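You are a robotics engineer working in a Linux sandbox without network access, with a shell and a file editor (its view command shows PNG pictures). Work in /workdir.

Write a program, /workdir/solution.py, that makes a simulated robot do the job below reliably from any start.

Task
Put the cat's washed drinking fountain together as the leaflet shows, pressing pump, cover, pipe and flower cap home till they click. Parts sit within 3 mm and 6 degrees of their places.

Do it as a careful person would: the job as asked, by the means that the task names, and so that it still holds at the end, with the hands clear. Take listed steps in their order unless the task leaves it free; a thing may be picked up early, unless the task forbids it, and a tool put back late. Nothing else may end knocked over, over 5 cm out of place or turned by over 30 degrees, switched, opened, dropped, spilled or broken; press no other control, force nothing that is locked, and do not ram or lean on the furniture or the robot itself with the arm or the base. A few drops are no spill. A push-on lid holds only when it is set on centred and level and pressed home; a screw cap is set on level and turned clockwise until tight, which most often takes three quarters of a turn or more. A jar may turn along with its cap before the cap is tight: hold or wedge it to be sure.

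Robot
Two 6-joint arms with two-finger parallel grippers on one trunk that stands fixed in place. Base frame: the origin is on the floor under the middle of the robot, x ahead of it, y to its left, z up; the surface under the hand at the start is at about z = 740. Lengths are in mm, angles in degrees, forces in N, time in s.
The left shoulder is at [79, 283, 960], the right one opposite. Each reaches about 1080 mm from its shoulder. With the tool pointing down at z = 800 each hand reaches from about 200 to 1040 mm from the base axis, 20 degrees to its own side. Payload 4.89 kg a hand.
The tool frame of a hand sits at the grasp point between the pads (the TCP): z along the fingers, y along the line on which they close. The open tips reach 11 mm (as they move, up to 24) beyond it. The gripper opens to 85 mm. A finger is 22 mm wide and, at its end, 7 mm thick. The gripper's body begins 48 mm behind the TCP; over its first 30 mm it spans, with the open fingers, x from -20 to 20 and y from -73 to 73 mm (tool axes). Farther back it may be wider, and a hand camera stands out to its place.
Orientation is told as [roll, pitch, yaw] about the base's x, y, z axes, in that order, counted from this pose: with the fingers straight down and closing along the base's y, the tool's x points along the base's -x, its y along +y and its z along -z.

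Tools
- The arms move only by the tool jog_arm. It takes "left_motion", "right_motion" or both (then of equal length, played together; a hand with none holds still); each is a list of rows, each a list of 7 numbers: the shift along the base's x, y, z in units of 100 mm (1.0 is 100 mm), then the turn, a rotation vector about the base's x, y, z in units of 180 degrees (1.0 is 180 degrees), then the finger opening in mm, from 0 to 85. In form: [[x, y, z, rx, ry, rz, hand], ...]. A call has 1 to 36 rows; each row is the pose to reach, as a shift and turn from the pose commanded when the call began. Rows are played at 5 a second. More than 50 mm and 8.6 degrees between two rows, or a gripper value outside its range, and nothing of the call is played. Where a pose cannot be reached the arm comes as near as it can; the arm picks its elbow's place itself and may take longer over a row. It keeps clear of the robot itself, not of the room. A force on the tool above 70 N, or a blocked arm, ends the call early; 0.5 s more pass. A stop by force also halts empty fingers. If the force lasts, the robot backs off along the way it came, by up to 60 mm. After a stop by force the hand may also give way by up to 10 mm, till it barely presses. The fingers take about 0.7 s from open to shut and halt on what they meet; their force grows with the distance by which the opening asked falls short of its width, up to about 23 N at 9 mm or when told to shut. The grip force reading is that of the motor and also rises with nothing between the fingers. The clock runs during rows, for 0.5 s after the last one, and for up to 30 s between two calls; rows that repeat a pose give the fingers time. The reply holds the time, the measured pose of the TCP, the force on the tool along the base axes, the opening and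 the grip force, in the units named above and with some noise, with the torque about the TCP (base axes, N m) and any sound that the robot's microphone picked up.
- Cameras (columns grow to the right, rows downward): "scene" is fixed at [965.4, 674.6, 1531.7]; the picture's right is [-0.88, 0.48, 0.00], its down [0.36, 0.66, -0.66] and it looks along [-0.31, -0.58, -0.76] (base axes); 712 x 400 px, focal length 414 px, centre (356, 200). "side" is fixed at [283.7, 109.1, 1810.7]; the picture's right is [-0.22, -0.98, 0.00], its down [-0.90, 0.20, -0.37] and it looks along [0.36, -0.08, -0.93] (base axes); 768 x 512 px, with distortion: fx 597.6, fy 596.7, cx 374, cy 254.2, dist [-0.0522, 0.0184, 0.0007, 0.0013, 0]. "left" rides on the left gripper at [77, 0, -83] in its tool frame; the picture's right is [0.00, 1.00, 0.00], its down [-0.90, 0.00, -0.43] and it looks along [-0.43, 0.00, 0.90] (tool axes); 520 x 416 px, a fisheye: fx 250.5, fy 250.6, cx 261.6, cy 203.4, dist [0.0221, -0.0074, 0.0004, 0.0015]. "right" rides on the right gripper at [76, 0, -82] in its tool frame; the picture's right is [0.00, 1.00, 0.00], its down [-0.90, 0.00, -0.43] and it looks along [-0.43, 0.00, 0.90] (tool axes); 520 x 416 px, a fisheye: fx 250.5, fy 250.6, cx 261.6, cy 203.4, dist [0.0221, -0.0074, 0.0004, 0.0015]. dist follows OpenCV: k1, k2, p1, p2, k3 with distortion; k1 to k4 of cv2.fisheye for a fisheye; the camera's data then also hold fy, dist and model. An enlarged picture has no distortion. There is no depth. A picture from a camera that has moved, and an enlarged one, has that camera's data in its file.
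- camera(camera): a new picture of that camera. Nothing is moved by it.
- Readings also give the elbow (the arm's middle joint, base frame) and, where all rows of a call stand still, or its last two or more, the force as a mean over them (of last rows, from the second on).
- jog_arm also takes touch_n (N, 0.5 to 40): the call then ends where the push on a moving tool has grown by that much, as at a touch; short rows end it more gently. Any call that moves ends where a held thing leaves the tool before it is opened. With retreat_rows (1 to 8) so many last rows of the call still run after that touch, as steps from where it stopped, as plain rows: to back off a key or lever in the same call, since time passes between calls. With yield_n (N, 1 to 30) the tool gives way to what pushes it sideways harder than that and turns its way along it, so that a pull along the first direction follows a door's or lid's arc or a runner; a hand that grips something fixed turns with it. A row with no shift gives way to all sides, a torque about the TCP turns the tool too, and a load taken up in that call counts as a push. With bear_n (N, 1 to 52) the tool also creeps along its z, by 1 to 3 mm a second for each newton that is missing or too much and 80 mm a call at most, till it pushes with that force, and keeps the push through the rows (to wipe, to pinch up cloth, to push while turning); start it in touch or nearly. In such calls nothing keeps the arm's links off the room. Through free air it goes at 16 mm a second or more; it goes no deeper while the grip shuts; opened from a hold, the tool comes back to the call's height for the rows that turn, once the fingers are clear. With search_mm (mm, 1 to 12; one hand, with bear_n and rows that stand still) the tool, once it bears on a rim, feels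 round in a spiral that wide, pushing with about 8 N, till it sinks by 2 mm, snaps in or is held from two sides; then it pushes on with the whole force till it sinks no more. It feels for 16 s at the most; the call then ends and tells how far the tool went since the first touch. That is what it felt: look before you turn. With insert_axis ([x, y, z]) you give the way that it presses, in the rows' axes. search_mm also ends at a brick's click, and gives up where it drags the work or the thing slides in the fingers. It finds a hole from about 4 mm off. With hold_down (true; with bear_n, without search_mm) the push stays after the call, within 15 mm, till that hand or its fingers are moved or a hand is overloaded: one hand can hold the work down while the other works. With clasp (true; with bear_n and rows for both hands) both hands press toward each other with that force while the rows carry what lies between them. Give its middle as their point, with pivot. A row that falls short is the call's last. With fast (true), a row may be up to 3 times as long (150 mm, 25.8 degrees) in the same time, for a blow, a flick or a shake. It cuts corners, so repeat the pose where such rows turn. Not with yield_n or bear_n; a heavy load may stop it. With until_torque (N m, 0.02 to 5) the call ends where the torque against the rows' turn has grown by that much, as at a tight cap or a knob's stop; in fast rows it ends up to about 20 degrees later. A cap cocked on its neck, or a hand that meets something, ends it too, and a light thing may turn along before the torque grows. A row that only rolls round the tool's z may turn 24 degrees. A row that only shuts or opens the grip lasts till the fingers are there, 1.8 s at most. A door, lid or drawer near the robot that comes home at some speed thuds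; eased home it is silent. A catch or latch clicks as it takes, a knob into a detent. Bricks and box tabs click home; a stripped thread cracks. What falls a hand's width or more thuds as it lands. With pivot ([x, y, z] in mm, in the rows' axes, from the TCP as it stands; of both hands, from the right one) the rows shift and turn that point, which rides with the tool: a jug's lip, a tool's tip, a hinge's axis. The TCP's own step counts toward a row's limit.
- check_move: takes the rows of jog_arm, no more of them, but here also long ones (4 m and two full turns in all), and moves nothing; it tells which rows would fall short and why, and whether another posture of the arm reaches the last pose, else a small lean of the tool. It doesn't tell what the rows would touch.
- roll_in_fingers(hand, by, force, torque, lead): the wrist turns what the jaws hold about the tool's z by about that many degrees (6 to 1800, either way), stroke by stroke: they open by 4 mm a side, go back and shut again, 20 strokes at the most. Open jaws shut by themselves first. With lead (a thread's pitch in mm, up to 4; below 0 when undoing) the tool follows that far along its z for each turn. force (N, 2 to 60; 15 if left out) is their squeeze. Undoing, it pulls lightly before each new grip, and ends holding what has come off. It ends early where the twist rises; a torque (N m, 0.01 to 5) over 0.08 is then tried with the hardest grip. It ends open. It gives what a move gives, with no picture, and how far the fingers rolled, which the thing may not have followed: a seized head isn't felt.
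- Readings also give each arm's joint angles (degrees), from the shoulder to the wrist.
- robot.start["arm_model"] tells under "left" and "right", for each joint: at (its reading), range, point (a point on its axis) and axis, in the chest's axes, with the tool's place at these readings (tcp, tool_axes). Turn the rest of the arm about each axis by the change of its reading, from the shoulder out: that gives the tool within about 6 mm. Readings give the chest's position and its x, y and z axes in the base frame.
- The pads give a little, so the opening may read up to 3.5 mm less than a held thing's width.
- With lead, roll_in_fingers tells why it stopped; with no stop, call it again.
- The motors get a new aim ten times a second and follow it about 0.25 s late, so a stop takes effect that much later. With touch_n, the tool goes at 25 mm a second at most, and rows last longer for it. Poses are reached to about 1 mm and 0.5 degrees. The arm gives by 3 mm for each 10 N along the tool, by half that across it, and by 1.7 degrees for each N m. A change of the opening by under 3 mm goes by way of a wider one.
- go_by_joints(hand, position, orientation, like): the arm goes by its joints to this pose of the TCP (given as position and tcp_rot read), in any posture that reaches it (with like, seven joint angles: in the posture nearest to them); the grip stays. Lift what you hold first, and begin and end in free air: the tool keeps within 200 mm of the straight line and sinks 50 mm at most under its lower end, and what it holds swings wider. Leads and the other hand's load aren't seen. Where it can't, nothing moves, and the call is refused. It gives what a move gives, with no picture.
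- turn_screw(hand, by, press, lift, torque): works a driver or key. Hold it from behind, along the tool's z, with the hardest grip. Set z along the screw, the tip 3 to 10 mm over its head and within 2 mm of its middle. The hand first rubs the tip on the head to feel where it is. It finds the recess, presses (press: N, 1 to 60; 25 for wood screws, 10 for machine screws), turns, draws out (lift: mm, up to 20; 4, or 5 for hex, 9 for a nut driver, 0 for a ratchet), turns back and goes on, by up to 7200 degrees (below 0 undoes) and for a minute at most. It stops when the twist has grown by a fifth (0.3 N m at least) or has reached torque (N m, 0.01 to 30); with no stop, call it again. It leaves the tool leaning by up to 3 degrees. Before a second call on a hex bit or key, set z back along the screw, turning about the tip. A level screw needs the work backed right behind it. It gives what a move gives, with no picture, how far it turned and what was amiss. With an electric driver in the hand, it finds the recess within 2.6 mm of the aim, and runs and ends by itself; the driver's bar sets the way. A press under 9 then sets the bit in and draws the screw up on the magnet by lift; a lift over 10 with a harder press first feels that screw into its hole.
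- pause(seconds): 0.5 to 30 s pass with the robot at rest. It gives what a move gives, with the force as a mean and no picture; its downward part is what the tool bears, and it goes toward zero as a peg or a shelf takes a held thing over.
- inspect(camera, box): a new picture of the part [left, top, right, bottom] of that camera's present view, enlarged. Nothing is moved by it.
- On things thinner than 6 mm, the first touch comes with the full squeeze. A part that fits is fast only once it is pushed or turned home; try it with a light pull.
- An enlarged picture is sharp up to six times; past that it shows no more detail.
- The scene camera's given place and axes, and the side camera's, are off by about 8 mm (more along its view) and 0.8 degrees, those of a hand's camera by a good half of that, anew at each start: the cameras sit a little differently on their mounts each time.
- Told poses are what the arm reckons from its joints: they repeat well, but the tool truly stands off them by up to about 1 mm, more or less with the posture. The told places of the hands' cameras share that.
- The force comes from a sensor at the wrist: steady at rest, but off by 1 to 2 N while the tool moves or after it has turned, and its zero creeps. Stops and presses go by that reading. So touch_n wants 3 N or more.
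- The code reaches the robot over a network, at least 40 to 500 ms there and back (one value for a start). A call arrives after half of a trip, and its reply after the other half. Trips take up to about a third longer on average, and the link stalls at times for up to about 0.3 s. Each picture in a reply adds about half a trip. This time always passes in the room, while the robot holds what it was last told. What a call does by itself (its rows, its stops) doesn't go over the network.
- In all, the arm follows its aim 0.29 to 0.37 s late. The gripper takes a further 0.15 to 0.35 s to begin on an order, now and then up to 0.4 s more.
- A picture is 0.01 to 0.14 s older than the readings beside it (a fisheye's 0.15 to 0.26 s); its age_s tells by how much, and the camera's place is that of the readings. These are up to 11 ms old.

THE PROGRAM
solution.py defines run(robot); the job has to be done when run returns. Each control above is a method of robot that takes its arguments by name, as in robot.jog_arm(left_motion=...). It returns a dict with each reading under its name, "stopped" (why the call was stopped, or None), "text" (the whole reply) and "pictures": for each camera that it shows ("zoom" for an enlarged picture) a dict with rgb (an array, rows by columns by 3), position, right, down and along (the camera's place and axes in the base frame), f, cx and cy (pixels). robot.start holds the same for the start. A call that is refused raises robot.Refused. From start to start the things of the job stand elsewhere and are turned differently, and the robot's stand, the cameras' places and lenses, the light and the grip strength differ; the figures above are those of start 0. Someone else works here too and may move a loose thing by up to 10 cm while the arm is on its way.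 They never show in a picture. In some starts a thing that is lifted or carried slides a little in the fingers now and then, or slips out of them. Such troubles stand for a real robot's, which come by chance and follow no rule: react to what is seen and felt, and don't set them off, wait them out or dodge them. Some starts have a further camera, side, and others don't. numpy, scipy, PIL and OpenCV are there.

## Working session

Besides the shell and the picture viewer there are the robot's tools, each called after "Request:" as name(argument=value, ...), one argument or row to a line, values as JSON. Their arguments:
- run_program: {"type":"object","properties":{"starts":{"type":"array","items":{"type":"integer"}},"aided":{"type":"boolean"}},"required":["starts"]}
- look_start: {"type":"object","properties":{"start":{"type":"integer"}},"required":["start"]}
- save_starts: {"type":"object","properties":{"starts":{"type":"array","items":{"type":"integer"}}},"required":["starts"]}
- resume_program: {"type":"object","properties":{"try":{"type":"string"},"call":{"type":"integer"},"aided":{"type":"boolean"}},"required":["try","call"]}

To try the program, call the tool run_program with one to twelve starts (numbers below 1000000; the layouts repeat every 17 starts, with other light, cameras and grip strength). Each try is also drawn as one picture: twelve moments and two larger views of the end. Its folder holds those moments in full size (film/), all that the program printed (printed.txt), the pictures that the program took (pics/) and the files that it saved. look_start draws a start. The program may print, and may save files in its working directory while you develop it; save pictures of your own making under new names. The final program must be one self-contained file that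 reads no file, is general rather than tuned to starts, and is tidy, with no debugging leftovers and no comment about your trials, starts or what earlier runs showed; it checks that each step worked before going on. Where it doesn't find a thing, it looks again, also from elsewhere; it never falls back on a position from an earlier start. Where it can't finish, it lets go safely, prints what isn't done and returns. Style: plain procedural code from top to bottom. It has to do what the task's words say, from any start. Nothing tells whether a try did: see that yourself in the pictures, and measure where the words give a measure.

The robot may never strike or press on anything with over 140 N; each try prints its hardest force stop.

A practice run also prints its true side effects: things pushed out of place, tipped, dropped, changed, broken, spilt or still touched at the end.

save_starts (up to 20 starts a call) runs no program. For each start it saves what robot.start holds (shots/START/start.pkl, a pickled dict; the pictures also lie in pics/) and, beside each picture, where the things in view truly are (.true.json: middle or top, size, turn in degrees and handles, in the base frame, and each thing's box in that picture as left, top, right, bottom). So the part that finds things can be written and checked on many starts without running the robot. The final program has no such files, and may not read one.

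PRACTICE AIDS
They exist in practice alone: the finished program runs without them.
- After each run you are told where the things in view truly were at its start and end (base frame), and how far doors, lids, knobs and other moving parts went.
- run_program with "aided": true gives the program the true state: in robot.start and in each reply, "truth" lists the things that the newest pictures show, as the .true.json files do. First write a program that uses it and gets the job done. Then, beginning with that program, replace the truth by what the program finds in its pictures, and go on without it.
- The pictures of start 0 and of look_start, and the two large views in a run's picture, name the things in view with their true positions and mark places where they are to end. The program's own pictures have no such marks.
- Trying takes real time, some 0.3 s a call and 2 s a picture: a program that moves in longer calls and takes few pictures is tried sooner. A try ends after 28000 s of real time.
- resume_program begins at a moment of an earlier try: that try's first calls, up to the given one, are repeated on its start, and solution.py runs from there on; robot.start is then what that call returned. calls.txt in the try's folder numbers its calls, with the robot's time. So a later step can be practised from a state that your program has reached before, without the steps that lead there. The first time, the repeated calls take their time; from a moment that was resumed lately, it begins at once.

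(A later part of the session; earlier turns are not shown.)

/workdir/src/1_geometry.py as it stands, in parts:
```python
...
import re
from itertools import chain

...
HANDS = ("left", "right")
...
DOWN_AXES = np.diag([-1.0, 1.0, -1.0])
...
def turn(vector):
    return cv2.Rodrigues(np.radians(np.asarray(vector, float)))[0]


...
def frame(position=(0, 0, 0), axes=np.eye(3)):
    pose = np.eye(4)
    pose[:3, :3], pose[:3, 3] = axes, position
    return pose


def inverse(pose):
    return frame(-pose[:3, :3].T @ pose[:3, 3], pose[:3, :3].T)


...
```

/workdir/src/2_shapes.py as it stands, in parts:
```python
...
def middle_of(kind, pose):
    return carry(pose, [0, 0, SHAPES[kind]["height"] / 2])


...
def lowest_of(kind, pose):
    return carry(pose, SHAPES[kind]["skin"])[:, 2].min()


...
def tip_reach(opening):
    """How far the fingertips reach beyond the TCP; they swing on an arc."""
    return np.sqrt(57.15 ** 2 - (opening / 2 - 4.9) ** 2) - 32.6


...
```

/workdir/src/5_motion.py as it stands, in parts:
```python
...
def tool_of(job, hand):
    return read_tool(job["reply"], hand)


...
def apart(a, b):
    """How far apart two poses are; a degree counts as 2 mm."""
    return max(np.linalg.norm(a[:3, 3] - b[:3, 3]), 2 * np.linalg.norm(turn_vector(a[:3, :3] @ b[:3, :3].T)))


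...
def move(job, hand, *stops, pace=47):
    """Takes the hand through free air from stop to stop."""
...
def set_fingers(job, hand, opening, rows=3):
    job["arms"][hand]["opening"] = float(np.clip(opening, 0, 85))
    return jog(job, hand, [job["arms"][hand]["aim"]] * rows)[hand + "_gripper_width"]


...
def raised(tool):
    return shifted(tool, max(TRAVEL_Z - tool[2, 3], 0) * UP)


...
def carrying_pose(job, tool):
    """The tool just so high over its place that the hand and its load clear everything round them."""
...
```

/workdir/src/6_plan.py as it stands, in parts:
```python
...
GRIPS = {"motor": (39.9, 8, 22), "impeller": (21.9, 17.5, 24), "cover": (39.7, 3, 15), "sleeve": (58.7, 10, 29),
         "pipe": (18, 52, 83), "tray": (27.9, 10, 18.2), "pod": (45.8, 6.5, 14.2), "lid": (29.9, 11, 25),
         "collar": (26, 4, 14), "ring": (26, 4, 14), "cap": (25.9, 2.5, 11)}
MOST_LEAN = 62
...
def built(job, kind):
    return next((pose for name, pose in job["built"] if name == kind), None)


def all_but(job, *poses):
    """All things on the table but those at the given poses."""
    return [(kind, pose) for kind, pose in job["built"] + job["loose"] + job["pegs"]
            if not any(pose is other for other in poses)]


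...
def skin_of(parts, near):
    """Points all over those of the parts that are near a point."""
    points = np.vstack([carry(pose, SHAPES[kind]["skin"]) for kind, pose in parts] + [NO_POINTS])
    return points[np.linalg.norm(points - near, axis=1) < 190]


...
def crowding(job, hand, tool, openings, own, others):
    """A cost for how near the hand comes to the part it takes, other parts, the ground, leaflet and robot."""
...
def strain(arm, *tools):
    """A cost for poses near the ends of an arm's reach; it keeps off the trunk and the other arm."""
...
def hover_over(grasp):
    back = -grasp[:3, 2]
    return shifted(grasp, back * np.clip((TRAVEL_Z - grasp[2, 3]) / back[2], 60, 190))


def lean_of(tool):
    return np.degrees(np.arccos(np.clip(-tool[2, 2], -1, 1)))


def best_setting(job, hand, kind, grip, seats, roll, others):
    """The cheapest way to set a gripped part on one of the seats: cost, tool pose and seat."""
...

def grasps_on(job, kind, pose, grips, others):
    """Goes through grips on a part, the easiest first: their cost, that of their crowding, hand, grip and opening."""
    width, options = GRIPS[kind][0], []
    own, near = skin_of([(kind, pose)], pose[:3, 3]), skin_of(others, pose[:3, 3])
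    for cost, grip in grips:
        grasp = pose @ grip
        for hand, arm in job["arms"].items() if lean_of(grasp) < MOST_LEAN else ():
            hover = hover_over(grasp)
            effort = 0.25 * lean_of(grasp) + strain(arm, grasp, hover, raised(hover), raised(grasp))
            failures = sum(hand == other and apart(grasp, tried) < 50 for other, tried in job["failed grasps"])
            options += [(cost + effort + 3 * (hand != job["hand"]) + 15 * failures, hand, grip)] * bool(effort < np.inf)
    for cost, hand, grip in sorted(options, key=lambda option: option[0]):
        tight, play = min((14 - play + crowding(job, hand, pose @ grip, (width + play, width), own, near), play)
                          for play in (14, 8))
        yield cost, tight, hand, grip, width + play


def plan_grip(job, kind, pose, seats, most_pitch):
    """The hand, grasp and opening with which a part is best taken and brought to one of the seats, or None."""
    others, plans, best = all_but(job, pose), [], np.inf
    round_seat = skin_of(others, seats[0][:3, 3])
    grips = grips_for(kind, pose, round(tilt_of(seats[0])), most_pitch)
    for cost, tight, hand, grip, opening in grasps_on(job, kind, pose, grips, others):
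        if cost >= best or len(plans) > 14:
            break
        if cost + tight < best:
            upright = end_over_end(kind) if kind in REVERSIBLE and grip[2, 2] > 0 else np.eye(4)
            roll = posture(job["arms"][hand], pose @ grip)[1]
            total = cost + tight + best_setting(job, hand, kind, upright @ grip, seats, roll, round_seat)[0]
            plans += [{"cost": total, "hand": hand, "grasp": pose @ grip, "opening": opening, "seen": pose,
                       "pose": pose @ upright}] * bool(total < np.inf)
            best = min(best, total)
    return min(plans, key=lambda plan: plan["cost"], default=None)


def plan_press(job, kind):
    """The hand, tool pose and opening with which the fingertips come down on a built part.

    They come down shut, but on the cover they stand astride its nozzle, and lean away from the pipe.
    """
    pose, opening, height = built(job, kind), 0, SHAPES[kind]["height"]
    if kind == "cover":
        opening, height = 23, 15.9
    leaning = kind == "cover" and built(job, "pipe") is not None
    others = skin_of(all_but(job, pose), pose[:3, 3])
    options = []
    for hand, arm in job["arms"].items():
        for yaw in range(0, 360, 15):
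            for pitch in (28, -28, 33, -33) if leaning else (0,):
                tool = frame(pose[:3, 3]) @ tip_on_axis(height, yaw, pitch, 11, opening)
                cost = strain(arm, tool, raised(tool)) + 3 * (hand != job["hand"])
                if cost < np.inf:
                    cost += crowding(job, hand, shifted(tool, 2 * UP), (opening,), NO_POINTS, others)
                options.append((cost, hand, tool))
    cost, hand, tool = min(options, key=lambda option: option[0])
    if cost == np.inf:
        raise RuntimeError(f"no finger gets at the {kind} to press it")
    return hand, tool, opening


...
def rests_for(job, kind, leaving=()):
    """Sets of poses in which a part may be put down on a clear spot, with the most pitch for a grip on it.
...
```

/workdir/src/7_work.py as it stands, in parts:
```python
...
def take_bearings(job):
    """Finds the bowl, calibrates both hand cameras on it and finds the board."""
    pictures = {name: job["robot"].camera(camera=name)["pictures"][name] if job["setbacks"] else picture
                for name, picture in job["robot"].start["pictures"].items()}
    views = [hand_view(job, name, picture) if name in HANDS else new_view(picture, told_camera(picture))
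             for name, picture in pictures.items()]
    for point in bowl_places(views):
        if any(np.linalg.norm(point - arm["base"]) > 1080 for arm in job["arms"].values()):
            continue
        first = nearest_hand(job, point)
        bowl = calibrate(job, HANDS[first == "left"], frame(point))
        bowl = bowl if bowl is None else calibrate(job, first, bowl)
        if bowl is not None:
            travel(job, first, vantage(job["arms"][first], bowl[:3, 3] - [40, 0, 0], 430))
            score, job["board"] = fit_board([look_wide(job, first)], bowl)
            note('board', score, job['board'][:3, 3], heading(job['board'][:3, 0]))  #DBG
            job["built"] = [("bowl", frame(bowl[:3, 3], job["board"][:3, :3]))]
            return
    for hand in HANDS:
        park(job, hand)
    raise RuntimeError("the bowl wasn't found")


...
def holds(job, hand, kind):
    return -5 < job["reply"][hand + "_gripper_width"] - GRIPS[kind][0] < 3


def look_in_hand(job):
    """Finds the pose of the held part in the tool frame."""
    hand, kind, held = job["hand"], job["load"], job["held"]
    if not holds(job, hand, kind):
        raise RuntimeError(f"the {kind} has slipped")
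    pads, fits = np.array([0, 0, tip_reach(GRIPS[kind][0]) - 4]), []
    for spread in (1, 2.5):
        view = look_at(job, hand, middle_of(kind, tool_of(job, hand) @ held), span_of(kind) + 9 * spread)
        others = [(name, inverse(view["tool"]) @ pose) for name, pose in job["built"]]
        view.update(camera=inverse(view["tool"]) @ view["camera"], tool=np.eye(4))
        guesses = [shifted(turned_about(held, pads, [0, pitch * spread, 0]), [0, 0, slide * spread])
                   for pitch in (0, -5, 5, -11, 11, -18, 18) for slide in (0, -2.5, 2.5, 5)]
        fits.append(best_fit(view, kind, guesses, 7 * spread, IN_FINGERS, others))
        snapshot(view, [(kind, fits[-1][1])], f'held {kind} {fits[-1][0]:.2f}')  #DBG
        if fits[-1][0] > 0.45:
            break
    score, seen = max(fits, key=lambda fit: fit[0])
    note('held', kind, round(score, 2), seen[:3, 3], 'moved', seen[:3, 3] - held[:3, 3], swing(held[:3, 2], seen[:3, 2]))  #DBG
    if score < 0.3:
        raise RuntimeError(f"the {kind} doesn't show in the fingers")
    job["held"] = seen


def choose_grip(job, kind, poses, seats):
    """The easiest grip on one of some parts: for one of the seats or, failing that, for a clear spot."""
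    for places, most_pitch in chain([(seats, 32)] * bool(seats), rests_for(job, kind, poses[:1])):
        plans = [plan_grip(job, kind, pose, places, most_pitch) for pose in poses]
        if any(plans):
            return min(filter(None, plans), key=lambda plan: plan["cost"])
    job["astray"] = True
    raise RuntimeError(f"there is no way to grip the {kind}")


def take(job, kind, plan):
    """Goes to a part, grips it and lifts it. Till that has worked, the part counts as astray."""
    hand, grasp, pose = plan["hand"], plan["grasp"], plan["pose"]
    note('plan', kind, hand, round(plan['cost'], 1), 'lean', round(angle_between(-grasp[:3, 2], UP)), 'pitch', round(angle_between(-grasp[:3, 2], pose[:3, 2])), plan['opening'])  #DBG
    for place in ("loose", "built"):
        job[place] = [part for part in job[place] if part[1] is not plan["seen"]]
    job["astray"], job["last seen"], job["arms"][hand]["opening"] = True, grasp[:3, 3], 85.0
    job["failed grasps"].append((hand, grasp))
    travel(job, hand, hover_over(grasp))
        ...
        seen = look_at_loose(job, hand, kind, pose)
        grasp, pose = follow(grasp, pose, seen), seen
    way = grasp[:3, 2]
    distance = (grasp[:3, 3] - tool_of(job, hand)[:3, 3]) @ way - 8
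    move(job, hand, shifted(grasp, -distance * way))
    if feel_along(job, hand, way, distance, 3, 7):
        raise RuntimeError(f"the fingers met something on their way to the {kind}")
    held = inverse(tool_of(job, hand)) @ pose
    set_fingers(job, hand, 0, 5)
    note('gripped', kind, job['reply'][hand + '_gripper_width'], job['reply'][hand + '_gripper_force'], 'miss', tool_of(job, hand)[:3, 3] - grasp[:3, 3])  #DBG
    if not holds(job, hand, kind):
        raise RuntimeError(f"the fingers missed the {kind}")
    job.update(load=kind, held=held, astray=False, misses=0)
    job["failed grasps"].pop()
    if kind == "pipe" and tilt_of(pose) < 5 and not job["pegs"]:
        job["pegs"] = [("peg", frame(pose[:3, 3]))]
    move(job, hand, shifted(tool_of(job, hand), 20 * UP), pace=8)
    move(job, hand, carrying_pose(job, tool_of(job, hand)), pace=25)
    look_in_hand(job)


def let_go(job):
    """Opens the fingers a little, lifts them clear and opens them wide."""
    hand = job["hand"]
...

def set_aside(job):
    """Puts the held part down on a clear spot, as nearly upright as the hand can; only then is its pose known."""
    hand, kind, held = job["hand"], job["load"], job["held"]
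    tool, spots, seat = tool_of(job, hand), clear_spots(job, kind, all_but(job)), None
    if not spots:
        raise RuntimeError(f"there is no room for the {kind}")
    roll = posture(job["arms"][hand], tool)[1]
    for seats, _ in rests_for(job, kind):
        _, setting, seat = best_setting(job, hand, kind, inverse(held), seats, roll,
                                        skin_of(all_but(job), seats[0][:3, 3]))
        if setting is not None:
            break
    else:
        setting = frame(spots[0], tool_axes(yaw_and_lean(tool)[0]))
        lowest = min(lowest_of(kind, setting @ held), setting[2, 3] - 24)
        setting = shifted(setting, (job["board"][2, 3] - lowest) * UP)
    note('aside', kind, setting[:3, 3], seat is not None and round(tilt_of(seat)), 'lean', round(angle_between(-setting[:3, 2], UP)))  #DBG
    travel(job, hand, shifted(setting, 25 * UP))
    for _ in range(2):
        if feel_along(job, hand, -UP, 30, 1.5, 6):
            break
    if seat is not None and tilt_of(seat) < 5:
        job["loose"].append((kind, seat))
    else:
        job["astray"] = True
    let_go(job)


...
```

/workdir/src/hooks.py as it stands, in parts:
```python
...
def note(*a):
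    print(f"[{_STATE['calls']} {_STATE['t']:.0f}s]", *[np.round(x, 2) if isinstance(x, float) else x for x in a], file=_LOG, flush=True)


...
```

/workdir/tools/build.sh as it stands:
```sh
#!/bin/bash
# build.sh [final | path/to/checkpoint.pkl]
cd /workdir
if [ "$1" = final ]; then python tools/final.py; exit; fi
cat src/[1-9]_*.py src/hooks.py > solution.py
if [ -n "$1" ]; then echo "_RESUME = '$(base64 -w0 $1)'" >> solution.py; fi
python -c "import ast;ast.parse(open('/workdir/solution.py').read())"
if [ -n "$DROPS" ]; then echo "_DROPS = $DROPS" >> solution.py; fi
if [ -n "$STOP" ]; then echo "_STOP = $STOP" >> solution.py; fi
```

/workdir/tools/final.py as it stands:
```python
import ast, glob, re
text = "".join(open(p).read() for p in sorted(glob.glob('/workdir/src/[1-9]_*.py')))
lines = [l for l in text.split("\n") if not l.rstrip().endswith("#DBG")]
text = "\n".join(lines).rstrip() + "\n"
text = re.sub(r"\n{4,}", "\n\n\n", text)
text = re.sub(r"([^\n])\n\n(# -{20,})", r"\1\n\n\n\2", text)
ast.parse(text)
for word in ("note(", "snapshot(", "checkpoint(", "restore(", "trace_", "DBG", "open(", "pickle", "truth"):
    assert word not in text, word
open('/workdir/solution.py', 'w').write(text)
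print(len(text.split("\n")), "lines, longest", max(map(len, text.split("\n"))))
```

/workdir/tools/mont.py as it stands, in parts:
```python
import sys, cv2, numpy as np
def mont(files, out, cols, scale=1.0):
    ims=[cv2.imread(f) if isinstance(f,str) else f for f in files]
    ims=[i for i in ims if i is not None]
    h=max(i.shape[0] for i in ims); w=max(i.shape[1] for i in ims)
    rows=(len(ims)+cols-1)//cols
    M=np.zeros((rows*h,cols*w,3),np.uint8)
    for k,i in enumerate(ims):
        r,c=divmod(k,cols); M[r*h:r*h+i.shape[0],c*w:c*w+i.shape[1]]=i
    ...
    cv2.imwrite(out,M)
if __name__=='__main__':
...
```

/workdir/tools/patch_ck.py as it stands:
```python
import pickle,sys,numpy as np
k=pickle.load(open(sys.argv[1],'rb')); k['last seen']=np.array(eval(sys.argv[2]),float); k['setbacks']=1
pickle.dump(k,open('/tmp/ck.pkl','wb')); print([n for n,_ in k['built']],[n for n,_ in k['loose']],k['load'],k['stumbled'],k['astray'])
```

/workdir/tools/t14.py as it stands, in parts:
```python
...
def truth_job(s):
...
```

```bash
cd /workdir; grep -v -E "found" runs/045_start0/log.txt | cut -c1-230
```

```text
[19 145s] checkpoint survey
[19 145s] cand motor 68 [(0.67, 706.0, -33.0, 772.0, 169), (0.5, 821.0, 65.0, 809.0, 151), (0.48, 878.0, 106.0, 803.0, 148), (0.45, 883.0, 108.0, 800.0, 145), (0.44, 1039.0, 48.0, 757.0, 87), (0.43, 673.0, -60.0, 781.0, 161)]
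[23 186s] cand motor 2 [(0.77, 705.0, -33.0, 771.0, 169), (0.76, 705.0, -34.0, 771.0, 169), (0.76, 705.0, -34.0, 771.0, 169), (0.75, 705.0, -34.0, 771.0, 169), (0.66, 705.0, -32.0, 772.0, 168), (0.55, 706.0, -34.0, 769.0, 167)]
[23 186s] hunt motor [706. -33. 772.] [(0.67, 705.0, -33.0, 774.0, 169), (0.66, 705.0, -33.0, 774.0, 169), (0.66, 705.0, -33.0, 774.0, 169), (0.66, 705.0, -33.0, 774.0, 169)]
[23 186s] plan motor right 38.3 lean 33 pitch 136 53.9
[26 200s] loose motor 0.68 [707.23 -30.27 784.44] 168.2
[28 203s] loose motor 0.77 [707.07 -30.69 784.61] 168.3
[31 211s] gripped motor 40.0 22.6 miss [ 0.29 -0.43  0.3 ]
[34 214s] held motor 0.79 [10.79 -0.78 12.78] moved [ 0.84 -0.23  0.36] [ 0.75 -0.11  0.72]
[34 214s] aside motor [526.89 -19.77 788.19] 90 lean 46
[37 228s]    jog {'touch_n': 6} F [0.1, 0.6, 0.6] w 40.0 z 787.6 {'stopped': 'stopped in row 21 (right hand): the force on the tool changed by as mu'}
[56 250s] checkpoint survey
[56 250s]   truth fountain bowl [684.0, -55.0, 788.0] [752.0, 824.0] tilt 0 yaw -135.0 bowl [684.0, -55.0, 788.0]
[56 250s] cand motor 52 [(0.63, 535.0, -10.0, 764.0, 90), (0.46, 888.0, 129.0, 806.0, 149), (0.45, 889.0, 124.0, 800.0, 145), (0.44, 825.0, 151.0, 803.0, 151), (0.44, 974.0, -22.0, 750.0, 47), (0.44, 818.0, 47.0, 787.0, 144)]
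[61 290s] cand motor 2 [(0.69, 536.0, -11.0, 769.0, 90), (0.68, 536.0, -11.0, 769.0, 90), (0.67, 535.0, -9.0, 770.0, 90), (0.66, 535.0, -9.0, 770.0, 90), (0.46, 535.0, -12.0, 769.0, 84), (0.27, 535.0, -14.0, 764.0, 84)]
[61 290s] hunt motor [535. -10. 764.] [(0.64, 535.0, -10.0, 772.0, 90), (0.64, 535.0, -10.0, 772.0, 90), (0.64, 535.0, -10.0, 772.0, 90), (0.63, 535.0, -10.0, 772.0, 90)]
[61 290s] plan motor left 38.0 lean 52 pitch 40 53.9
[64 302s] loose motor 0.78 [527.12 -21.82 771.4 ] 89.7
[66 305s] loose motor 0.78 [527.08 -22.   771.31] 89.8
[69 312s] gripped motor 40.0 23.5 miss [ 0.57  0.4  -0.02]
[72 315s] held motor 0.89 [ 8.84 -0.19 34.47] moved [-1.42 -0.56 -0.06] [ 0.05  0.07 -0.05]
[72 315s] aside motor [520.33  -2.16 783.6 ] 0 lean 40
[74 326s]    jog {'touch_n': 6} F [0.6, -0.7, 0.4] w 40.0 z 784.4 {'stopped': 'stopped in row 21 (left hand): the force on the tool changed by as muc'}
[77 332s] plan motor left 8.5 lean 0 pitch 0 53.9
[79 335s] loose motor 0.82 [534.22  -6.84 753.09] 0.0
[81 338s] loose motor 0.89 [534.3   -6.74 752.2 ] 0.0
[84 346s] gripped motor 38.7 22.8 miss [-0.09  0.03 -0.23]
[87 348s] held motor 0.89 [-0.25 -0.25 30.42] moved [-0.06 -0.37  0.32] [ 0.05 -0.18  0.  ]
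[89 353s] sight bowl 0.51 [ 0.37 -1.23  1.68] [683.92 -56.23 753.28]
[91 356s] settle [0.15 0.41 0.  ] [0.16 0.31] [ 0.06 -0.    0.  ]
[92 358s] settle [-0.05  0.11 -0.  ] [-0.04  0.11] [ 0.06 -0.    0.  ]
[94 363s] held motor 0.84 [-0.23 -0.25 30.37] moved [ 0.03 -0.   -0.05] [0.03 0.02 0.  ]
[94 363s] lined up motor [-0.17 -0.1   5.95] 0.1
[106 380s]    jog {} F [-0.4, 1.2, 2.9] w 38.7 z 788.6 {'heard': 'snap'}
[106 380s] ease motor 1:0.0/0.0/0.0@-0.2,-0.0,0.0 2:0.1/0.1/0.2@0.1,-0.1,-0.3 3:0.0/0.1/-0.0@0.3,0.3,-0.2 4:-0.1/0.1/0.1@0.1,-0.0,-0.7 5:-0.2/-0.1/0.1@0.1,-0.0,0.3 6:0.1/0.1/-0.0@0.1,-0.2,0.2 7:0.1/-0.1/-0.1@0.2,0.0,-0.1 8:0.2/-0.
[106 380s] down motor [-0.17 -0.3  -1.05]
[110 387s] placed motor 0.88 [-0.51 -0.4  -0.33] 0.1 0
[110 387s] checkpoint motor
[110 387s]   truth pump motor [684.0, -55.0, 771.0] [758.0, 784.0] tilt 0 yaw 31.0 bowl [684.0, -55.0, 788.0]
```

```bash
cd /workdir; ls runs | tail -4; sed -n 68,76p runs/042_start12/log.txt | cut -c1-160; python tools/patch_ck.py runs/042_start12/ck_122_setback.pkl "[737,-221,850]"; STOP=3 tools/build.sh /tmp/ck.pkl; tail -3 solution.py | cut -c1-80
```

```text
042_start5
043_start5
044_start1
045_start0
[122 208s] DROP cover carry [ 737. -221.  850.] None
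[122 214s]    jog {} F [0.8, -1.0, -0.5] w 0.0 z 876.7 {'stopped': 'the held thing left the tool'}
[122 214s] SETBACK the right arm was stopped: the held thing left the tool
[122 214s] checkpoint setback
[122 214s]   truth carbon filter pod [745.0, 95.0, 758.0] [735.0, 780.0] tilt 31 yaw 79.0 bowl [719.0, -231.0, 788.0]
[122 214s]   truth pump cover [728.0, -175.0, 772.0] [746.0, 798.0] tilt 142 yaw -114.0 bowl [719.0, -231.0, 788.0]
[141 232s] found tray 0.82 [859. -91. 762.] 0
[141 232s] found lid 0.64 [ 575. -380.  766.] 0
[141 232s] found ring 0.87 [ 470. -469.  759.] 0
['bowl', 'motor', 'impeller'] ['tray', 'lid', 'ring', 'collar', 'cap', 'pod', 'pipe', 'pod', 'pod', 'sleeve'] cover True False
    print('sim', _STATE['t'], 'cpu', round(time.process_time() - t0), 'calls', _
_RESUME = 'gASVzEAAAAAAAAB9lCiMBGFybXOUfZQojARsZWZ0lH2UKIwKY29ycmVjdGlvbpSMFm51b
_STOP = 3
```

Request:
resume_program(
  try="042_start12",
  call=122,
  aided=true,
)

```text
start 12: the program ran to its end; ended at 781 s after 220 calls; force stops 0; side effects: none; picture: runs/046_start12/film.png
truly, at the start (base frame, mm): pump impeller middle [590.0, -30.0, 753.0], turned 172.0 degrees; foam sleeve middle [459.0, -216.0, 767.0], turned 159.0 degrees; filter tray middle [861.0, -90.0, 761.0], turned -135.0 degrees; carbon filter pod middle [964.0, 136.0, 747.0], turned 46.0 degrees; carbon filter pod middle [745.0, 94.0, 758.0], turned 79.0 degrees; carbon filter pod middle [339.0, -368.0, 759.0], turned -121.0 degrees; fountain lid middle [576.0, -378.0, 765.0], turned -135.0 degrees; leaf collar middle [883.0, 115.0, 759.0], turned 51.0 degrees; petal ring middle [470.0, -468.0, 759.0], turned -43.0 degrees; pump motor middle [704.0, 35.0, 765.0], turned -12.0 degrees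; pump cover middle [646.0, -86.0, 765.0], turned 91.0 degrees; riser pipe middle [433.0, -295.0, 794.0], turned -135.0 degrees; flower cap middle [589.0, -105.0, 760.0], turned 48.0 degrees; fountain bowl middle [719.0, -231.0, 788.0], turned -135.0 degrees; fountain parts board middle [682.0, -194.0, 754.0], turned -135.0 degrees; cat fountain leaflet middle [987.0, -369.0, 873.0], turned -151.0 degrees
truly, at the end (base frame, mm): pump impeller middle [719.0, -231.0, 779.0], turned 148.0 degrees; foam sleeve middle [459.0, -216.0, 767.0], turned 159.0 degrees; filter tray middle [861.0, -90.0, 761.0], turned -135.0 degrees; carbon filter pod middle [964.0, 136.0, 747.0], turned 46.0 degrees; carbon filter pod middle [745.0, 95.0, 758.0], turned 79.0 degrees; carbon filter pod middle [339.0, -368.0, 759.0], turned -121.0 degrees; fountain lid middle [576.0, -378.0, 765.0], turned -135.0 degrees; leaf collar middle [883.0, 115.0, 759.0], turned 52.0 degrees; petal ring middle [470.0, -468.0, 759.0], turned -42.0 degrees; pump motor middle [719.0, -231.0, 771.0], turned -42.0 degrees; pump cover middle [728.0, -175.0, 772.0], turned -114.0 degrees; riser pipe middle [433.0, -295.0, 794.0], turned -135.0 degrees; flower cap middle [589.0, -105.0, 760.0], turned 48.0 degrees
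Setback: there is no way to grip the cover
Setback: there is no way to grip the cover
Setback: there is no way to grip the cover
Setback: there is no way to grip the cover
Setback: there is no way to grip the cover
Setback: there is no way to grip the cover
Setback: there is no way to grip the cover
Setback: there is no way to grip the cover
Setback: there is no way to grip the cover
Setback: there is no way to grip the cover
Setback: there is no way to grip the cover
Not done: put in the cover, put in the sleeve, put in the pipe, put in the tray, put in the pod, put in the pod, put in the pod, put in the lid, put in the collar, put in the ring, put in the cap
sim 781.4 cpu 440 calls 218
```

```bash
cd /workdir; grep -v -E "found " runs/046_start12/log.txt | cut -c1-200 | head -70
```

```text
[19 232s] checkpoint survey
[19 232s]   truth fountain bowl [719.0, -231.0, 788.0] [752.0, 824.0] tilt 0 yaw -135.0 bowl [719.0, -231.0, 788.0]
[19 232s] cand cover 67 [(0.56, 737.0, -173.0, 757.0, 140), (0.55, 737.0, -173.0, 757.0, 140), (0.42, 849.0, -40.0, 806.0, 27), (0.4, 804.0, -89.0, 796.0, 154), (0.4, 849.0, -40.0, 803.0, 29), (0.38, 
[24 275s] cand cover 2 [(0.54, 729.0, -172.0, 748.0, 135), (0.47, 729.0, -172.0, 752.0, 137), (0.31, 729.0, -166.0, 766.0, 43), (0.25, 729.0, -166.0, 768.0, 102), (0.25, 711.0, -147.0, 836.0, 73), (0.
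[24 275s] hunt cover [ 737. -173.  757.] [(0.45, 729.0, -176.0, 767.0, 140), (0.41, 729.0, -176.0, 770.0, 142), (0.38, 729.0, -168.0, 780.0, 38), (0.22, 729.0, -169.0, 778.0, 101)]
[24 275s] SETBACK there is no way to grip the cover
[24 275s] checkpoint setback
[24 275s]   truth carbon filter pod [745.0, 95.0, 758.0] [735.0, 780.0] tilt 31 yaw 79.0 bowl [719.0, -231.0, 788.0]
[24 275s]   truth pump cover [728.0, -175.0, 772.0] [746.0, 798.0] tilt 142 yaw -114.0 bowl [719.0, -231.0, 788.0]
[43 317s] checkpoint survey
[43 317s] SETBACK there is no way to grip the cover
[43 317s] checkpoint setback
[43 317s]   truth carbon filter pod [745.0, 95.0, 758.0] [735.0, 780.0] tilt 31 yaw 79.0 bowl []
[43 317s]   truth pump cover [728.0, -175.0, 772.0] [746.0, 798.0] tilt 142 yaw -114.0 bowl []
[62 364s] checkpoint survey
[62 364s] SETBACK there is no way to grip the cover
[62 364s] checkpoint setback
[62 364s]   truth carbon filter pod [745.0, 95.0, 758.0] [735.0, 780.0] tilt 31 yaw 79.0 bowl []
[62 364s]   truth pump cover [728.0, -175.0, 772.0] [746.0, 798.0] tilt 142 yaw -114.0 bowl []
[81 411s] checkpoint survey
[81 411s]   truth fountain bowl [719.0, -231.0, 788.0] [752.0, 824.0] tilt 0 yaw -135.0 bowl [719.0, -231.0, 788.0]
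[81 411s] SETBACK there is no way to grip the cover
[81 411s] checkpoint setback
[81 411s]   truth carbon filter pod [745.0, 95.0, 758.0] [735.0, 780.0] tilt 31 yaw 79.0 bowl [719.0, -231.0, 788.0]
[81 411s]   truth pump cover [728.0, -175.0, 772.0] [746.0, 798.0] tilt 142 yaw -114.0 bowl [719.0, -231.0, 788.0]
[100 460s] checkpoint survey
[100 460s]   truth fountain bowl [719.0, -231.0, 788.0] [752.0, 824.0] tilt 0 yaw -135.0 bowl [719.0, -231.0, 788.0]
[100 460s] SETBACK there is no way to grip the cover
[100 460s] checkpoint setback
[100 460s]   truth carbon filter pod [745.0, 95.0, 758.0] [735.0, 780.0] tilt 31 yaw 79.0 bowl [719.0, -231.0, 788.0]
[100 460s]   truth pump cover [728.0, -175.0, 772.0] [746.0, 798.0] tilt 142 yaw -114.0 bowl [719.0, -231.0, 788.0]
[119 507s] checkpoint survey
[119 507s]   truth fountain bowl [719.0, -231.0, 788.0] [752.0, 824.0] tilt 0 yaw -135.0 bowl [719.0, -231.0, 788.0]
[119 507s] SETBACK there is no way to grip the cover
[119 507s] checkpoint setback
[119 507s]   truth carbon filter pod [745.0, 95.0, 758.0] [735.0, 780.0] tilt 31 yaw 79.0 bowl [719.0, -231.0, 788.0]
[119 507s]   truth pump cover [728.0, -175.0, 772.0] [746.0, 798.0] tilt 142 yaw -114.0 bowl [719.0, -231.0, 788.0]
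[138 554s] checkpoint survey
[138 554s] SETBACK there is no way to grip the cover
[138 554s] checkpoint setback
[138 554s]   truth carbon filter pod [745.0, 95.0, 758.0] [735.0, 780.0] tilt 31 yaw 79.0 bowl []
[138 554s]   truth pump cover [728.0, -175.0, 772.0] [746.0, 798.0] tilt 142 yaw -114.0 bowl []
[157 602s] checkpoint survey
[157 602s]   truth fountain bowl [719.0, -231.0, 788.0] [752.0, 824.0] tilt 0 yaw -135.0 bowl [719.0, -231.0, 788.0]
[157 602s] SETBACK there is no way to grip the cover
[157 602s] checkpoint setback
[157 602s]   truth carbon filter pod [745.0, 95.0, 758.0] [735.0, 780.0] tilt 31 yaw 79.0 bowl [719.0, -231.0, 788.0]
[157 602s]   truth pump cover [728.0, -175.0, 772.0] [746.0, 798.0] tilt 142 yaw -114.0 bowl [719.0, -231.0, 788.0]
[176 649s] checkpoint survey
[176 649s] SETBACK there is no way to grip the cover
[176 649s] checkpoint setback
[176 649s]   truth carbon filter pod [745.0, 95.0, 758.0] [735.0, 780.0] tilt 31 yaw 79.0 bowl []
[176 649s]   truth pump cover [728.0, -175.0, 772.0] [746.0, 798.0] tilt 142 yaw -114.0 bowl []
[195 696s] checkpoint survey
[195 696s]   truth fountain bowl [719.0, -231.0, 788.0] [752.0, 824.0] tilt 0 yaw -135.0 bowl [719.0, -231.0, 788.0]
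[195 696s] SETBACK there is no way to grip the cover
[195 696s] checkpoint setback
[195 696s]   truth carbon filter pod [745.0, 95.0, 758.0] [735.0, 780.0] tilt 31 yaw 79.0 bowl [719.0, -231.0, 788.0]
[195 696s]   truth pump cover [728.0, -175.0, 772.0] [746.0, 798.0] tilt 142 yaw -114.0 bowl [719.0, -231.0, 788.0]
[214 744s] checkpoint survey
[214 744s]   truth fountain bowl [719.0, -231.0, 788.0] [752.0, 824.0] tilt 0 yaw -135.0 bowl [719.0, -231.0, 788.0]
[214 744s] SETBACK there is no way to grip the cover
[214 744s] checkpoint setback
[214 744s]   truth carbon filter pod [745.0, 95.0, 758.0] [735.0, 780.0] tilt 31 yaw 79.0 bowl [719.0, -231.0, 788.0]
[214 744s]   truth pump cover [728.0, -175.0, 772.0] [746.0, 798.0] tilt 142 yaw -114.0 bowl [719.0, -231.0, 788.0]
```

```bash
cd /workdir; cat tools/t31.py; ls src_v*/ -d
```

```text
from t14 import *
# offline: planning from fallen poses, step by step until the seat
def chain_(job,kind,pose):
    out=[]; job=dict(job); job['loose']=[q for q in job['loose']]
    i=[k for k,_ in job['loose']].index(kind); job['loose'].pop(i)
    for rep in range(4):
        job['loose'].append((kind,pose)); seats=seats_for(job,kind); t0=time.time()
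        try: plan=choose_grip(job,kind,[pose],seats)
        except RuntimeError: out.append(f'NONE {time.time()-t0:.0f}s'); break
        job['loose'].pop(); h=job['hand']=plan['hand']; held=inverse(plan['grasp'])@plan['pose']
        txt=f"{h[0]}{plan['cost']:.0f} l{lean_of(plan['grasp']):.0f} p{angle_between(-held[:3,2],UP):.0f} {time.time()-t0:.0f}s"
        c,setting,seat=best_setting(job,h,kind,inverse(held),seats,0,skin_of(all_but(job),seats[0][:3,3]))
        if setting is not None: out.append(txt+' SEAT'); break
        for S,_ in rests_for(job,kind):
            c,setting,seat=best_setting(job,h,kind,inverse(held),S,0,skin_of(all_but(job),S[0][:3,3]))
            if setting is not None: break
        else: out.append(txt+' HANG'); break
        out.append(txt+f' -> t{tilt_of(seat):.0f} l{lean_of(setting):.0f}'); pose=seat
    return ' | '.join(out)
def stage(s,kind):
    job=truth_job(s)
    for k in ORDER[:ORDER.index(kind)]:
        seat=seats_for(job,k)[0].copy(); seat[2,3]=752+SEATS[k][3]; job['built'].append((k,seat)); job['loose'].pop([n for n,_ in job['loose']].index(k))
    return job
if __name__=='__main__':
  for s in map(int,sys.argv[1].split(',')):
    for kind in sys.argv[2].split(','):
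        job=stage(s,kind); b=built(job,'bowl')[:3,3]; own=[p for k,p in job['loose'] if k==kind][0]
        floor={'pod':8,'cap':22}.get(kind); floor=6.1 if floor is None else 52+floor
        R=SHAPES[kind]['radius']
        for tag,pt,tilt,way in [('board',np.r_[own[:2,3],ground_under(job['board'],own[:3,3])],180,0),('board',np.r_[own[:2,3],ground_under(job['board'],own[:3,3])],90,40),
            ('bowl',b+[-50,0,floor],180,0),('bowl',b+[-50,0,floor],90,0),('bowl',b+[0,50,floor],90,0),('bowl',b+[0,50,floor],0,0),('wall',b+[0,79-R,floor],0,0),('wall',b+[-(77-R),0,floor],90,0),('wall',b+[-(77-R),0,floor],90,90)]:
            if tilt==180 and kind in REVERSIBLE: continue
            pose=poses_over(kind,pt,[(tilt*toward(way),pt[2])],np.inf)[0]
            print(s,kind,tag,tilt,way,':',chain_(job,kind,pose),flush=True)
src_v1/
src_v2/
src_v3/
src_v4/
```

```bash
cd /workdir; rm -rf src_v5; cp -r src src_v5; python - <<'EOF'
p='src/6_plan.py'; s=open(p).read()
new='''def plan_grab(job, kind, pose):
    """A rough grip across a part, whatever way it lies; good only for taking it to a clear spot. Or None."""
    middle, own = middle_of(kind, pose), skin_of([(kind, pose)], pose[:3, 3])
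    near, plans = skin_of(all_but(job, pose), middle), []
    for yaw, pitch, aside, depth in product(range(0, 360, 15), (0, 15, -15, 30, -30), (0, 6, -6), (7, 2)):
        axes = turn([0, 0, yaw]) @ turn([0, pitch, 0]) @ DOWN_AXES
        x, y, _ = ((own - middle) @ axes).T
        low, high = np.percentile(y[abs(x - aside) < 12], (0, 100))
        width = min(high - low, 77)
        grasp = frame(middle + axes @ [aside, (low + high) / 2, depth - tip_reach(width)], axes)
        for hand, arm in job["arms"].items():
            cost = 0.5 * width + 0.2 * abs(pitch) + abs(aside) - depth + effort_of(job, hand, grasp)
            plans += [{"cost": cost, "hand": hand, "grasp": grasp, "opening": width + 8, "seen": pose, "pose": pose,
                       "rough": True}] * bool(cost < np.inf)
    return next((plan for plan in sorted(plans, key=lambda plan: plan["cost"])
                 if crowding(job, plan["hand"], plan["grasp"], (plan["opening"], 20), own, near) < np.inf), None)


def plan_press(job, kind):'''
s=s.replace('def plan_press(job, kind):',new).replace('''        for hand, arm in job["arms"].items():
            cost = 0.5 * width''','''        for hand in HANDS:
            cost = 0.5 * width''')
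old=s[s.index('def grasps_on('):s.index('    for cost, hand, grip in sorted(options')]
new='''def effort_of(job, hand, grasp):
    """A cost for a hand's way to a grasp; one that has failed before counts against it."""
    hover = hover_over(grasp)
    failures = sum(hand == other and apart(grasp, tried) < 50 for other, tried in job["failed grasps"])
    return 0.25 * lean_of(grasp) + 3 * (hand != job["hand"]) + 15 * failures \\
        + strain(job["arms"][hand], grasp, hover, raised(hover), raised(grasp))


def grasps_on(job, kind, pose, grips, others):
    """Goes through grips on a part, the easiest first: their cost, that of their crowding, hand, grip and opening."""
    width, options = GRIPS[kind][0], []
    own, near = skin_of([(kind, pose)], pose[:3, 3]), skin_of(others, pose[:3, 3])
    for cost, grip in grips:
        for hand in HANDS if lean_of(pose @ grip) < MOST_LEAN else ():
            effort = effort_of(job, hand, pose @ grip)
            options += [(cost + effort, hand, grip)] * bool(effort < np.inf)
'''
s=s.replace(old,new)
s=s.replace('''"seen": pose,
                       "pose": pose @ upright}]''','''"seen": pose,
                       "pose": pose @ upright, "rough": False}]''')
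open(p,'w').write(s)
p='src/1_geometry.py'; s=open(p).read(); s=s.replace('import chain','import chain, product'); open(p,'w').write(s)
p='src/7_work.py'; s=open(p).read()
old=s[s.index('def choose_grip('):s.index('def take(')]
new='''def choose_grip(job, kind, poses, seats):
    """The easiest grip on one of some parts: for one of the seats or, failing that, for a clear spot."""
    for places, most_pitch in chain([(seats, 32)] * bool(seats), rests_for(job, kind, poses[:1])):
        plans = [plan_grip(job, kind, pose, places, most_pitch) for pose in poses]
        if any(plans):
            return min(filter(None, plans), key=lambda plan: plan["cost"])
    plan = plan_grab(job, kind, poses[0])
    if plan is None:
        job["astray"] = True
        raise RuntimeError(f"there is no way to grip the {kind}")
    return plan


'''
s=s.replace(old,new)
s=s.replace('''    set_fingers(job, hand, 0, 5)
    note('gripped\'''','''    width = set_fingers(job, hand, 0, 5)
    note('gripped\'''')
s=s.replace('''    if not holds(job, hand, kind):
        raise RuntimeError(f"the fingers missed''','''    if not (width > 4 if plan["rough"] else holds(job, hand, kind)):
        raise RuntimeError(f"the fingers missed''')
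s=s.replace('''    move(job, hand, carrying_pose(job, tool_of(job, hand)), pace=25)
    look_in_hand(job)
''','''    move(job, hand, carrying_pose(job, tool_of(job, hand)), pace=25)
    if plan["rough"]:
        set_aside(job, as_it_hangs=True)
    else:
        look_in_hand(job)
''')
s=s.replace('def set_aside(job):','def set_aside(job, as_it_hangs=False):').replace('''    for seats, _ in rests_for(job, kind):
        _, setting''','''    for seats, _ in () if as_it_hangs else rests_for(job, kind):
        _, setting''')
open(p,'w').write(s)
p='tools/t31.py'; s=open(p).read()
s=s.replace("        c,setting,seat=best_setting(job,h,kind,inverse(held),seats","        if plan['rough']: out.append(txt+f\" ROUGH w{plan['opening']:.0f}\"); break\n        c,setting,seat=best_setting(job,h,kind,inverse(held),seats",1)
open(p,'w').write(s)
EOF
cd tools; (timeout 500 python t31.py 12 motor,cover,pod > /tmp/c1.txt 2>&1 &); timeout 500 python t31.py 12 impeller,cap,sleeve,pipe > /tmp/c2.txt 2>&1; sleep 5; cat /tmp/c1.txt /tmp/c2.txt
```

```text
12 motor board 180 0 : r34 l60 p120 2s -> t90 l31 | r38 l44 p48 0s -> t0 l48 | r9 l0 p0 0s SEAT
12 motor board 90 40 : r35 l52 p40 0s -> t0 l40 | r9 l0 p0 0s SEAT
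12 motor bowl 180 0 : r26 l20 p160 16s -> t180 l20 | r32 l60 p120 2s -> t90 l31 | r38 l44 p48 0s -> t0 l48 | r9 l0 p0 0s SEAT
12 motor bowl 90 0 : r13 l15 p90 15s ROUGH w34
12 motor bowl 90 0 : r39 l42 p48 1s -> t0 l48 | r9 l0 p0 0s SEAT
12 motor bowl 0 0 : r45 l32 p32 2s SEAT
12 motor wall 0 0 : r56 l48 p48 4s -> t0 l48 | r9 l0 p0 0s SEAT
12 motor wall 90 0 : r19 l15 p90 16s ROUGH w34
12 motor wall 90 90 : r37 l26 p64 2s -> t90 l27 | r38 l44 p48 0s -> t0 l48 | r9 l0 p0 0s SEAT
12 cover board 180 0 : r33 l60 p120 2s -> t90 l31 | l64 l59 p32 0s SEAT
12 cover board 90 40 : r44 l37 p56 1s -> t0 l56 | r12 l0 p0 0s SEAT
12 cover bowl 180 0 : r22 l28 p152 16s -> t180 l28 | r32 l60 p120 2s -> t90 l31 | l64 l59 p32 0s SEAT
12 cover bowl 90 0 : r13 l15 p90 17s ROUGH w35
12 cover bowl 90 0 : r38 l42 p48 1s SEAT
12 cover bowl 0 0 : r49 l24 p24 2s SEAT
12 cover wall 0 0 : r33 l30 p30 18s ROUGH w48
12 cover wall 90 0 : r19 l15 p90 18s ROUGH w35
12 cover wall 90 90 : r29 l30 p60 11s ROUGH w48
12 pod board 180 0 : l37 l60 p120 2s -> t90 l30 | r47 l59 p32 1s SEAT
12 pod board 90 40 : l26 l22 p112 2s -> t90 l24 | r47 l59 p32 1s SEAT
12 pod bowl 180 0 : r41 l52 p128 6s -> t90 l39 | r44 l58 p32 1s SEAT
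12 pod bowl 90 0 : r71 l58 p32 1s SEAT
12 pod bowl 90 0 : r56 l37 p56 2s SEAT
12 pod bowl 0 0 : r16 l0 p0 2s SEAT
12 pod wall 0 0 : r26 l0 p0 1s SEAT
12 pod wall 90 0 : r69 l58 p32 1s SEAT
12 pod wall 90 90 : r4 l2 p88 2s -> t90 l4 | r42 l59 p32 1s SEAT
12 impeller board 180 0 : r35 l60 p120 2s -> t90 l30 | r34 l50 p40 0s -> t0 l40 | r15 l0 p0 0s SEAT
12 impeller board 90 40 : r39 l34 p56 0s -> t0 l56 | r15 l0 p0 0s SEAT
12 impeller bowl 180 0 : r23 l12 p168 15s -> t180 l12 | r35 l60 p120 2s -> t90 l30 | r34 l50 p40 0s -> t0 l40 | r15 l0 p0 0s SEAT
12 impeller bowl 90 0 : r13 l15 p90 12s ROUGH w34
12 impeller bowl 90 0 : r49 l34 p56 0s -> t0 l56 | r15 l0 p0 0s SEAT
12 impeller bowl 0 0 : r37 l24 p24 2s SEAT
12 impeller wall 0 0 : r30 l30 p30 17s ROUGH w30
12 impeller wall 90 0 : NONE 15s
12 impeller wall 90 90 : r42 l18 p72 2s -> t90 l18 | r37 l50 p40 0s -> t0 l40 | r15 l0 p0 0s SEAT
12 cap board 180 0 : r52 l60 p120 12s -> t90 l32 | r37 l58 p32 0s SEAT
12 cap board 90 40 : r7 l2 p88 3s -> t90 l2 | r39 l34 p56 0s SEAT
12 cap bowl 180 0 : r63 l60 p120 5s -> t90 l31 | r39 l58 p32 0s SEAT
12 cap bowl 90 0 : r1 l0 p90 23s ROUGH w24
12 cap bowl 90 0 : r20 l6 p96 5s -> t90 l8 | r39 l34 p56 1s SEAT
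12 cap bowl 0 0 : r25 l0 p0 1s SEAT
12 cap wall 0 0 : r29 l8 p8 1s SEAT
12 cap wall 90 0 : r44 l34 p56 10s SEAT
12 cap wall 90 90 : r15 l2 p88 3s -> t90 l2 | r40 l42 p48 1s SEAT
12 sleeve board 90 40 : r45 l60 p32 0s SEAT
12 sleeve bowl 90 0 : r8 l0 p90 30s ROUGH w38
12 sleeve bowl 90 0 : r38 l42 p48 1s -> t0 l48 | r0 l0 p0 0s SEAT
12 sleeve bowl 0 0 : r55 l32 p32 2s SEAT
12 sleeve wall 0 0 : r54 l32 p32 2s SEAT
12 sleeve wall 90 0 : r8 l0 p90 28s ROUGH w38
12 sleeve wall 90 90 : r16 l10 p80 5s -> t90 l10 | l39 l56 p40 0s -> t0 l40 | r3 l0 p0 0s SEAT
12 pipe board 90 40 : r37 l42 p48 0s SEAT
12 pipe bowl 90 0 : NONE 21s
12 pipe bowl 90 0 : r10 l0 p90 17s ROUGH w26
12 pipe bowl 0 0 : r3 l0 p0 0s SEAT
12 pipe wall 0 0 : NONE 20s
12 pipe wall 90 0 : NONE 22s
12 pipe wall 90 90 : r19 l2 p88 4s -> t90 l2 | r38 l42 p48 1s SEAT
```

```bash
cd /workdir; sed -i "s/k\['setbacks'\]=1/k['setbacks']=8/" tools/patch_ck.py; python tools/patch_ck.py runs/042_start12/ck_122_setback.pkl "[737,-221,850]"; STOP=3 tools/build.sh /tmp/ck.pkl; grep -c plan_grab solution.py; ps aux | grep t31 | grep -v grep | wc -l
```

```text
['bowl', 'motor', 'impeller'] ['tray', 'lid', 'ring', 'collar', 'cap', 'pod', 'pipe', 'pod', 'pod', 'sleeve'] cover True False
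2
0
```

Request:
resume_program(
  try="042_start12",
  call=122,
  aided=true,
)

```text
start 12: the program ran to its end; ended at 454 s after 87 calls; force stops 0; side effects: none; picture: runs/047_start12/film.png
truly, at the start (base frame, mm): pump impeller middle [590.0, -30.0, 753.0], turned 172.0 degrees; foam sleeve middle [459.0, -216.0, 767.0], turned 159.0 degrees; filter tray middle [861.0, -90.0, 761.0], turned -135.0 degrees; carbon filter pod middle [964.0, 136.0, 747.0], turned 46.0 degrees; carbon filter pod middle [745.0, 94.0, 758.0], turned 79.0 degrees; carbon filter pod middle [339.0, -368.0, 759.0], turned -121.0 degrees; fountain lid middle [576.0, -378.0, 765.0], turned -135.0 degrees; leaf collar middle [883.0, 115.0, 759.0], turned 51.0 degrees; petal ring middle [470.0, -468.0, 759.0], turned -43.0 degrees; pump motor middle [704.0, 35.0, 765.0], turned -12.0 degrees; pump cover middle [646.0, -86.0, 765.0], turned 91.0 degrees; riser pipe middle [433.0, -295.0, 794.0], turned -135.0 degrees; flower cap middle [589.0, -105.0, 760.0], turned 48.0 degrees; fountain bowl middle [719.0, -231.0, 788.0], turned -135.0 degrees; fountain parts board middle [682.0, -194.0, 754.0], turned -135.0 degrees; cat fountain leaflet middle [987.0, -369.0, 873.0], turned -151.0 degrees
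truly, at the end (base frame, mm): pump impeller middle [719.0, -231.0, 779.0], turned 148.0 degrees; foam sleeve middle [459.0, -216.0, 767.0], turned 159.0 degrees; filter tray middle [861.0, -90.0, 761.0], turned -135.0 degrees; carbon filter pod middle [964.0, 136.0, 747.0], turned 46.0 degrees; carbon filter pod middle [745.0, 95.0, 758.0], turned 79.0 degrees; carbon filter pod middle [339.0, -368.0, 759.0], turned -121.0 degrees; fountain lid middle [576.0, -378.0, 765.0], turned -135.0 degrees; leaf collar middle [883.0, 115.0, 759.0], turned 52.0 degrees; petal ring middle [470.0, -468.0, 759.0], turned -42.0 degrees; pump motor middle [719.0, -231.0, 771.0], turned -42.0 degrees; pump cover middle [728.0, -175.0, 772.0], turned -114.0 degrees; riser pipe middle [433.0, -295.0, 794.0], turned -135.0 degrees; flower cap middle [589.0, -105.0, 760.0], turned 48.0 degrees
Setback: there is no way to grip the cover
Setback: there is no way to grip the cover
Setback: there is no way to grip the cover
Setback: there is no way to grip the cover
Not done: put in the cover, put in the sleeve, put in the pipe, put in the tray, put in the pod, put in the pod, put in the pod, put in the lid, put in the collar, put in the ring, put in the cap
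sim 454.4 cpu 172 calls 85
```

```bash
cd /workdir; grep -v -E "found |truth" runs/047_start12/log.txt | cut -c1-200 | head -60
```

```text
[19 232s] checkpoint survey
[19 232s] cand cover 62 [(0.56, 738.0, -173.0, 756.0, 141), (0.56, 738.0, -173.0, 757.0, 141), (0.42, 849.0, -40.0, 806.0, 27), (0.41, 870.0, -110.0, 799.0, 145), (0.4, 876.0, -109.0, 793.0, 141), (0.
[24 275s] cand cover 2 [(0.55, 729.0, -172.0, 749.0, 134), (0.49, 729.0, -172.0, 751.0, 136), (0.41, 729.0, -169.0, 782.0, 38), (0.26, 728.0, -167.0, 771.0, 106), (0.25, 711.0, -147.0, 846.0, 63), (0.
[24 275s] hunt cover [ 738. -173.  756.] [(0.43, 729.0, -176.0, 769.0, 141), (0.43, 729.0, -176.0, 770.0, 141), (0.41, 729.0, -167.0, 782.0, 37), (0.16, 729.0, -168.0, 773.0, 106)]
[24 275s] SETBACK there is no way to grip the cover
[24 275s] checkpoint setback
[43 321s] checkpoint survey
[43 321s] SETBACK there is no way to grip the cover
[43 321s] checkpoint setback
[62 369s] checkpoint survey
[62 369s] SETBACK there is no way to grip the cover
[62 369s] checkpoint setback
[81 416s] checkpoint survey
[81 416s] SETBACK there is no way to grip the cover
[81 416s] checkpoint setback
```

```bash
cd /workdir; ls runs/047_start12 | grep -E "hunt|ck_"; python tools/mont.py v/a.png 2 0.6 runs/047_start12/s*hunt*.jpg; cat > tools/t32.py <<'EOF'
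from t14 import *
def load_ck(f,s):
    job=truth_job(s); k=pickle.load(open(f,'rb')); k.pop('arms'); job.update(k); return job
if __name__=='__main__':
    job=load_ck('/workdir/runs/047_start12/ck_24_setback.pkl',12); kind='cover'
    pose=[p for k,p in job['loose'] if k==kind][0]; b=built(job,'bowl')[:3,3]
    print(middle_of(kind,pose)-b, pose[:3,2], lowest_of(kind,pose)-b[2])
    t0=time.time(); pl=plan_grab(job,kind,pose); print(time.time()-t0, pl and (pl['cost'],pl['hand'],pl['opening'],pl['grasp'],lean_of(pl['grasp'])))
EOF
cd tools; python t32.py
```

```text
ck_19_survey.pkl
ck_24_setback.pkl
ck_43_setback.pkl
ck_43_survey.pkl
ck_62_setback.pkl
ck_62_survey.pkl
ck_81_setback.pkl
ck_81_survey.pkl
s012_hunt.jpg
s013_hunt.jpg
[ 9.56 55.67 16.68] [ 0.02 -0.63 -0.78] 2.6304005219101327
2.6082699298858643 None
```

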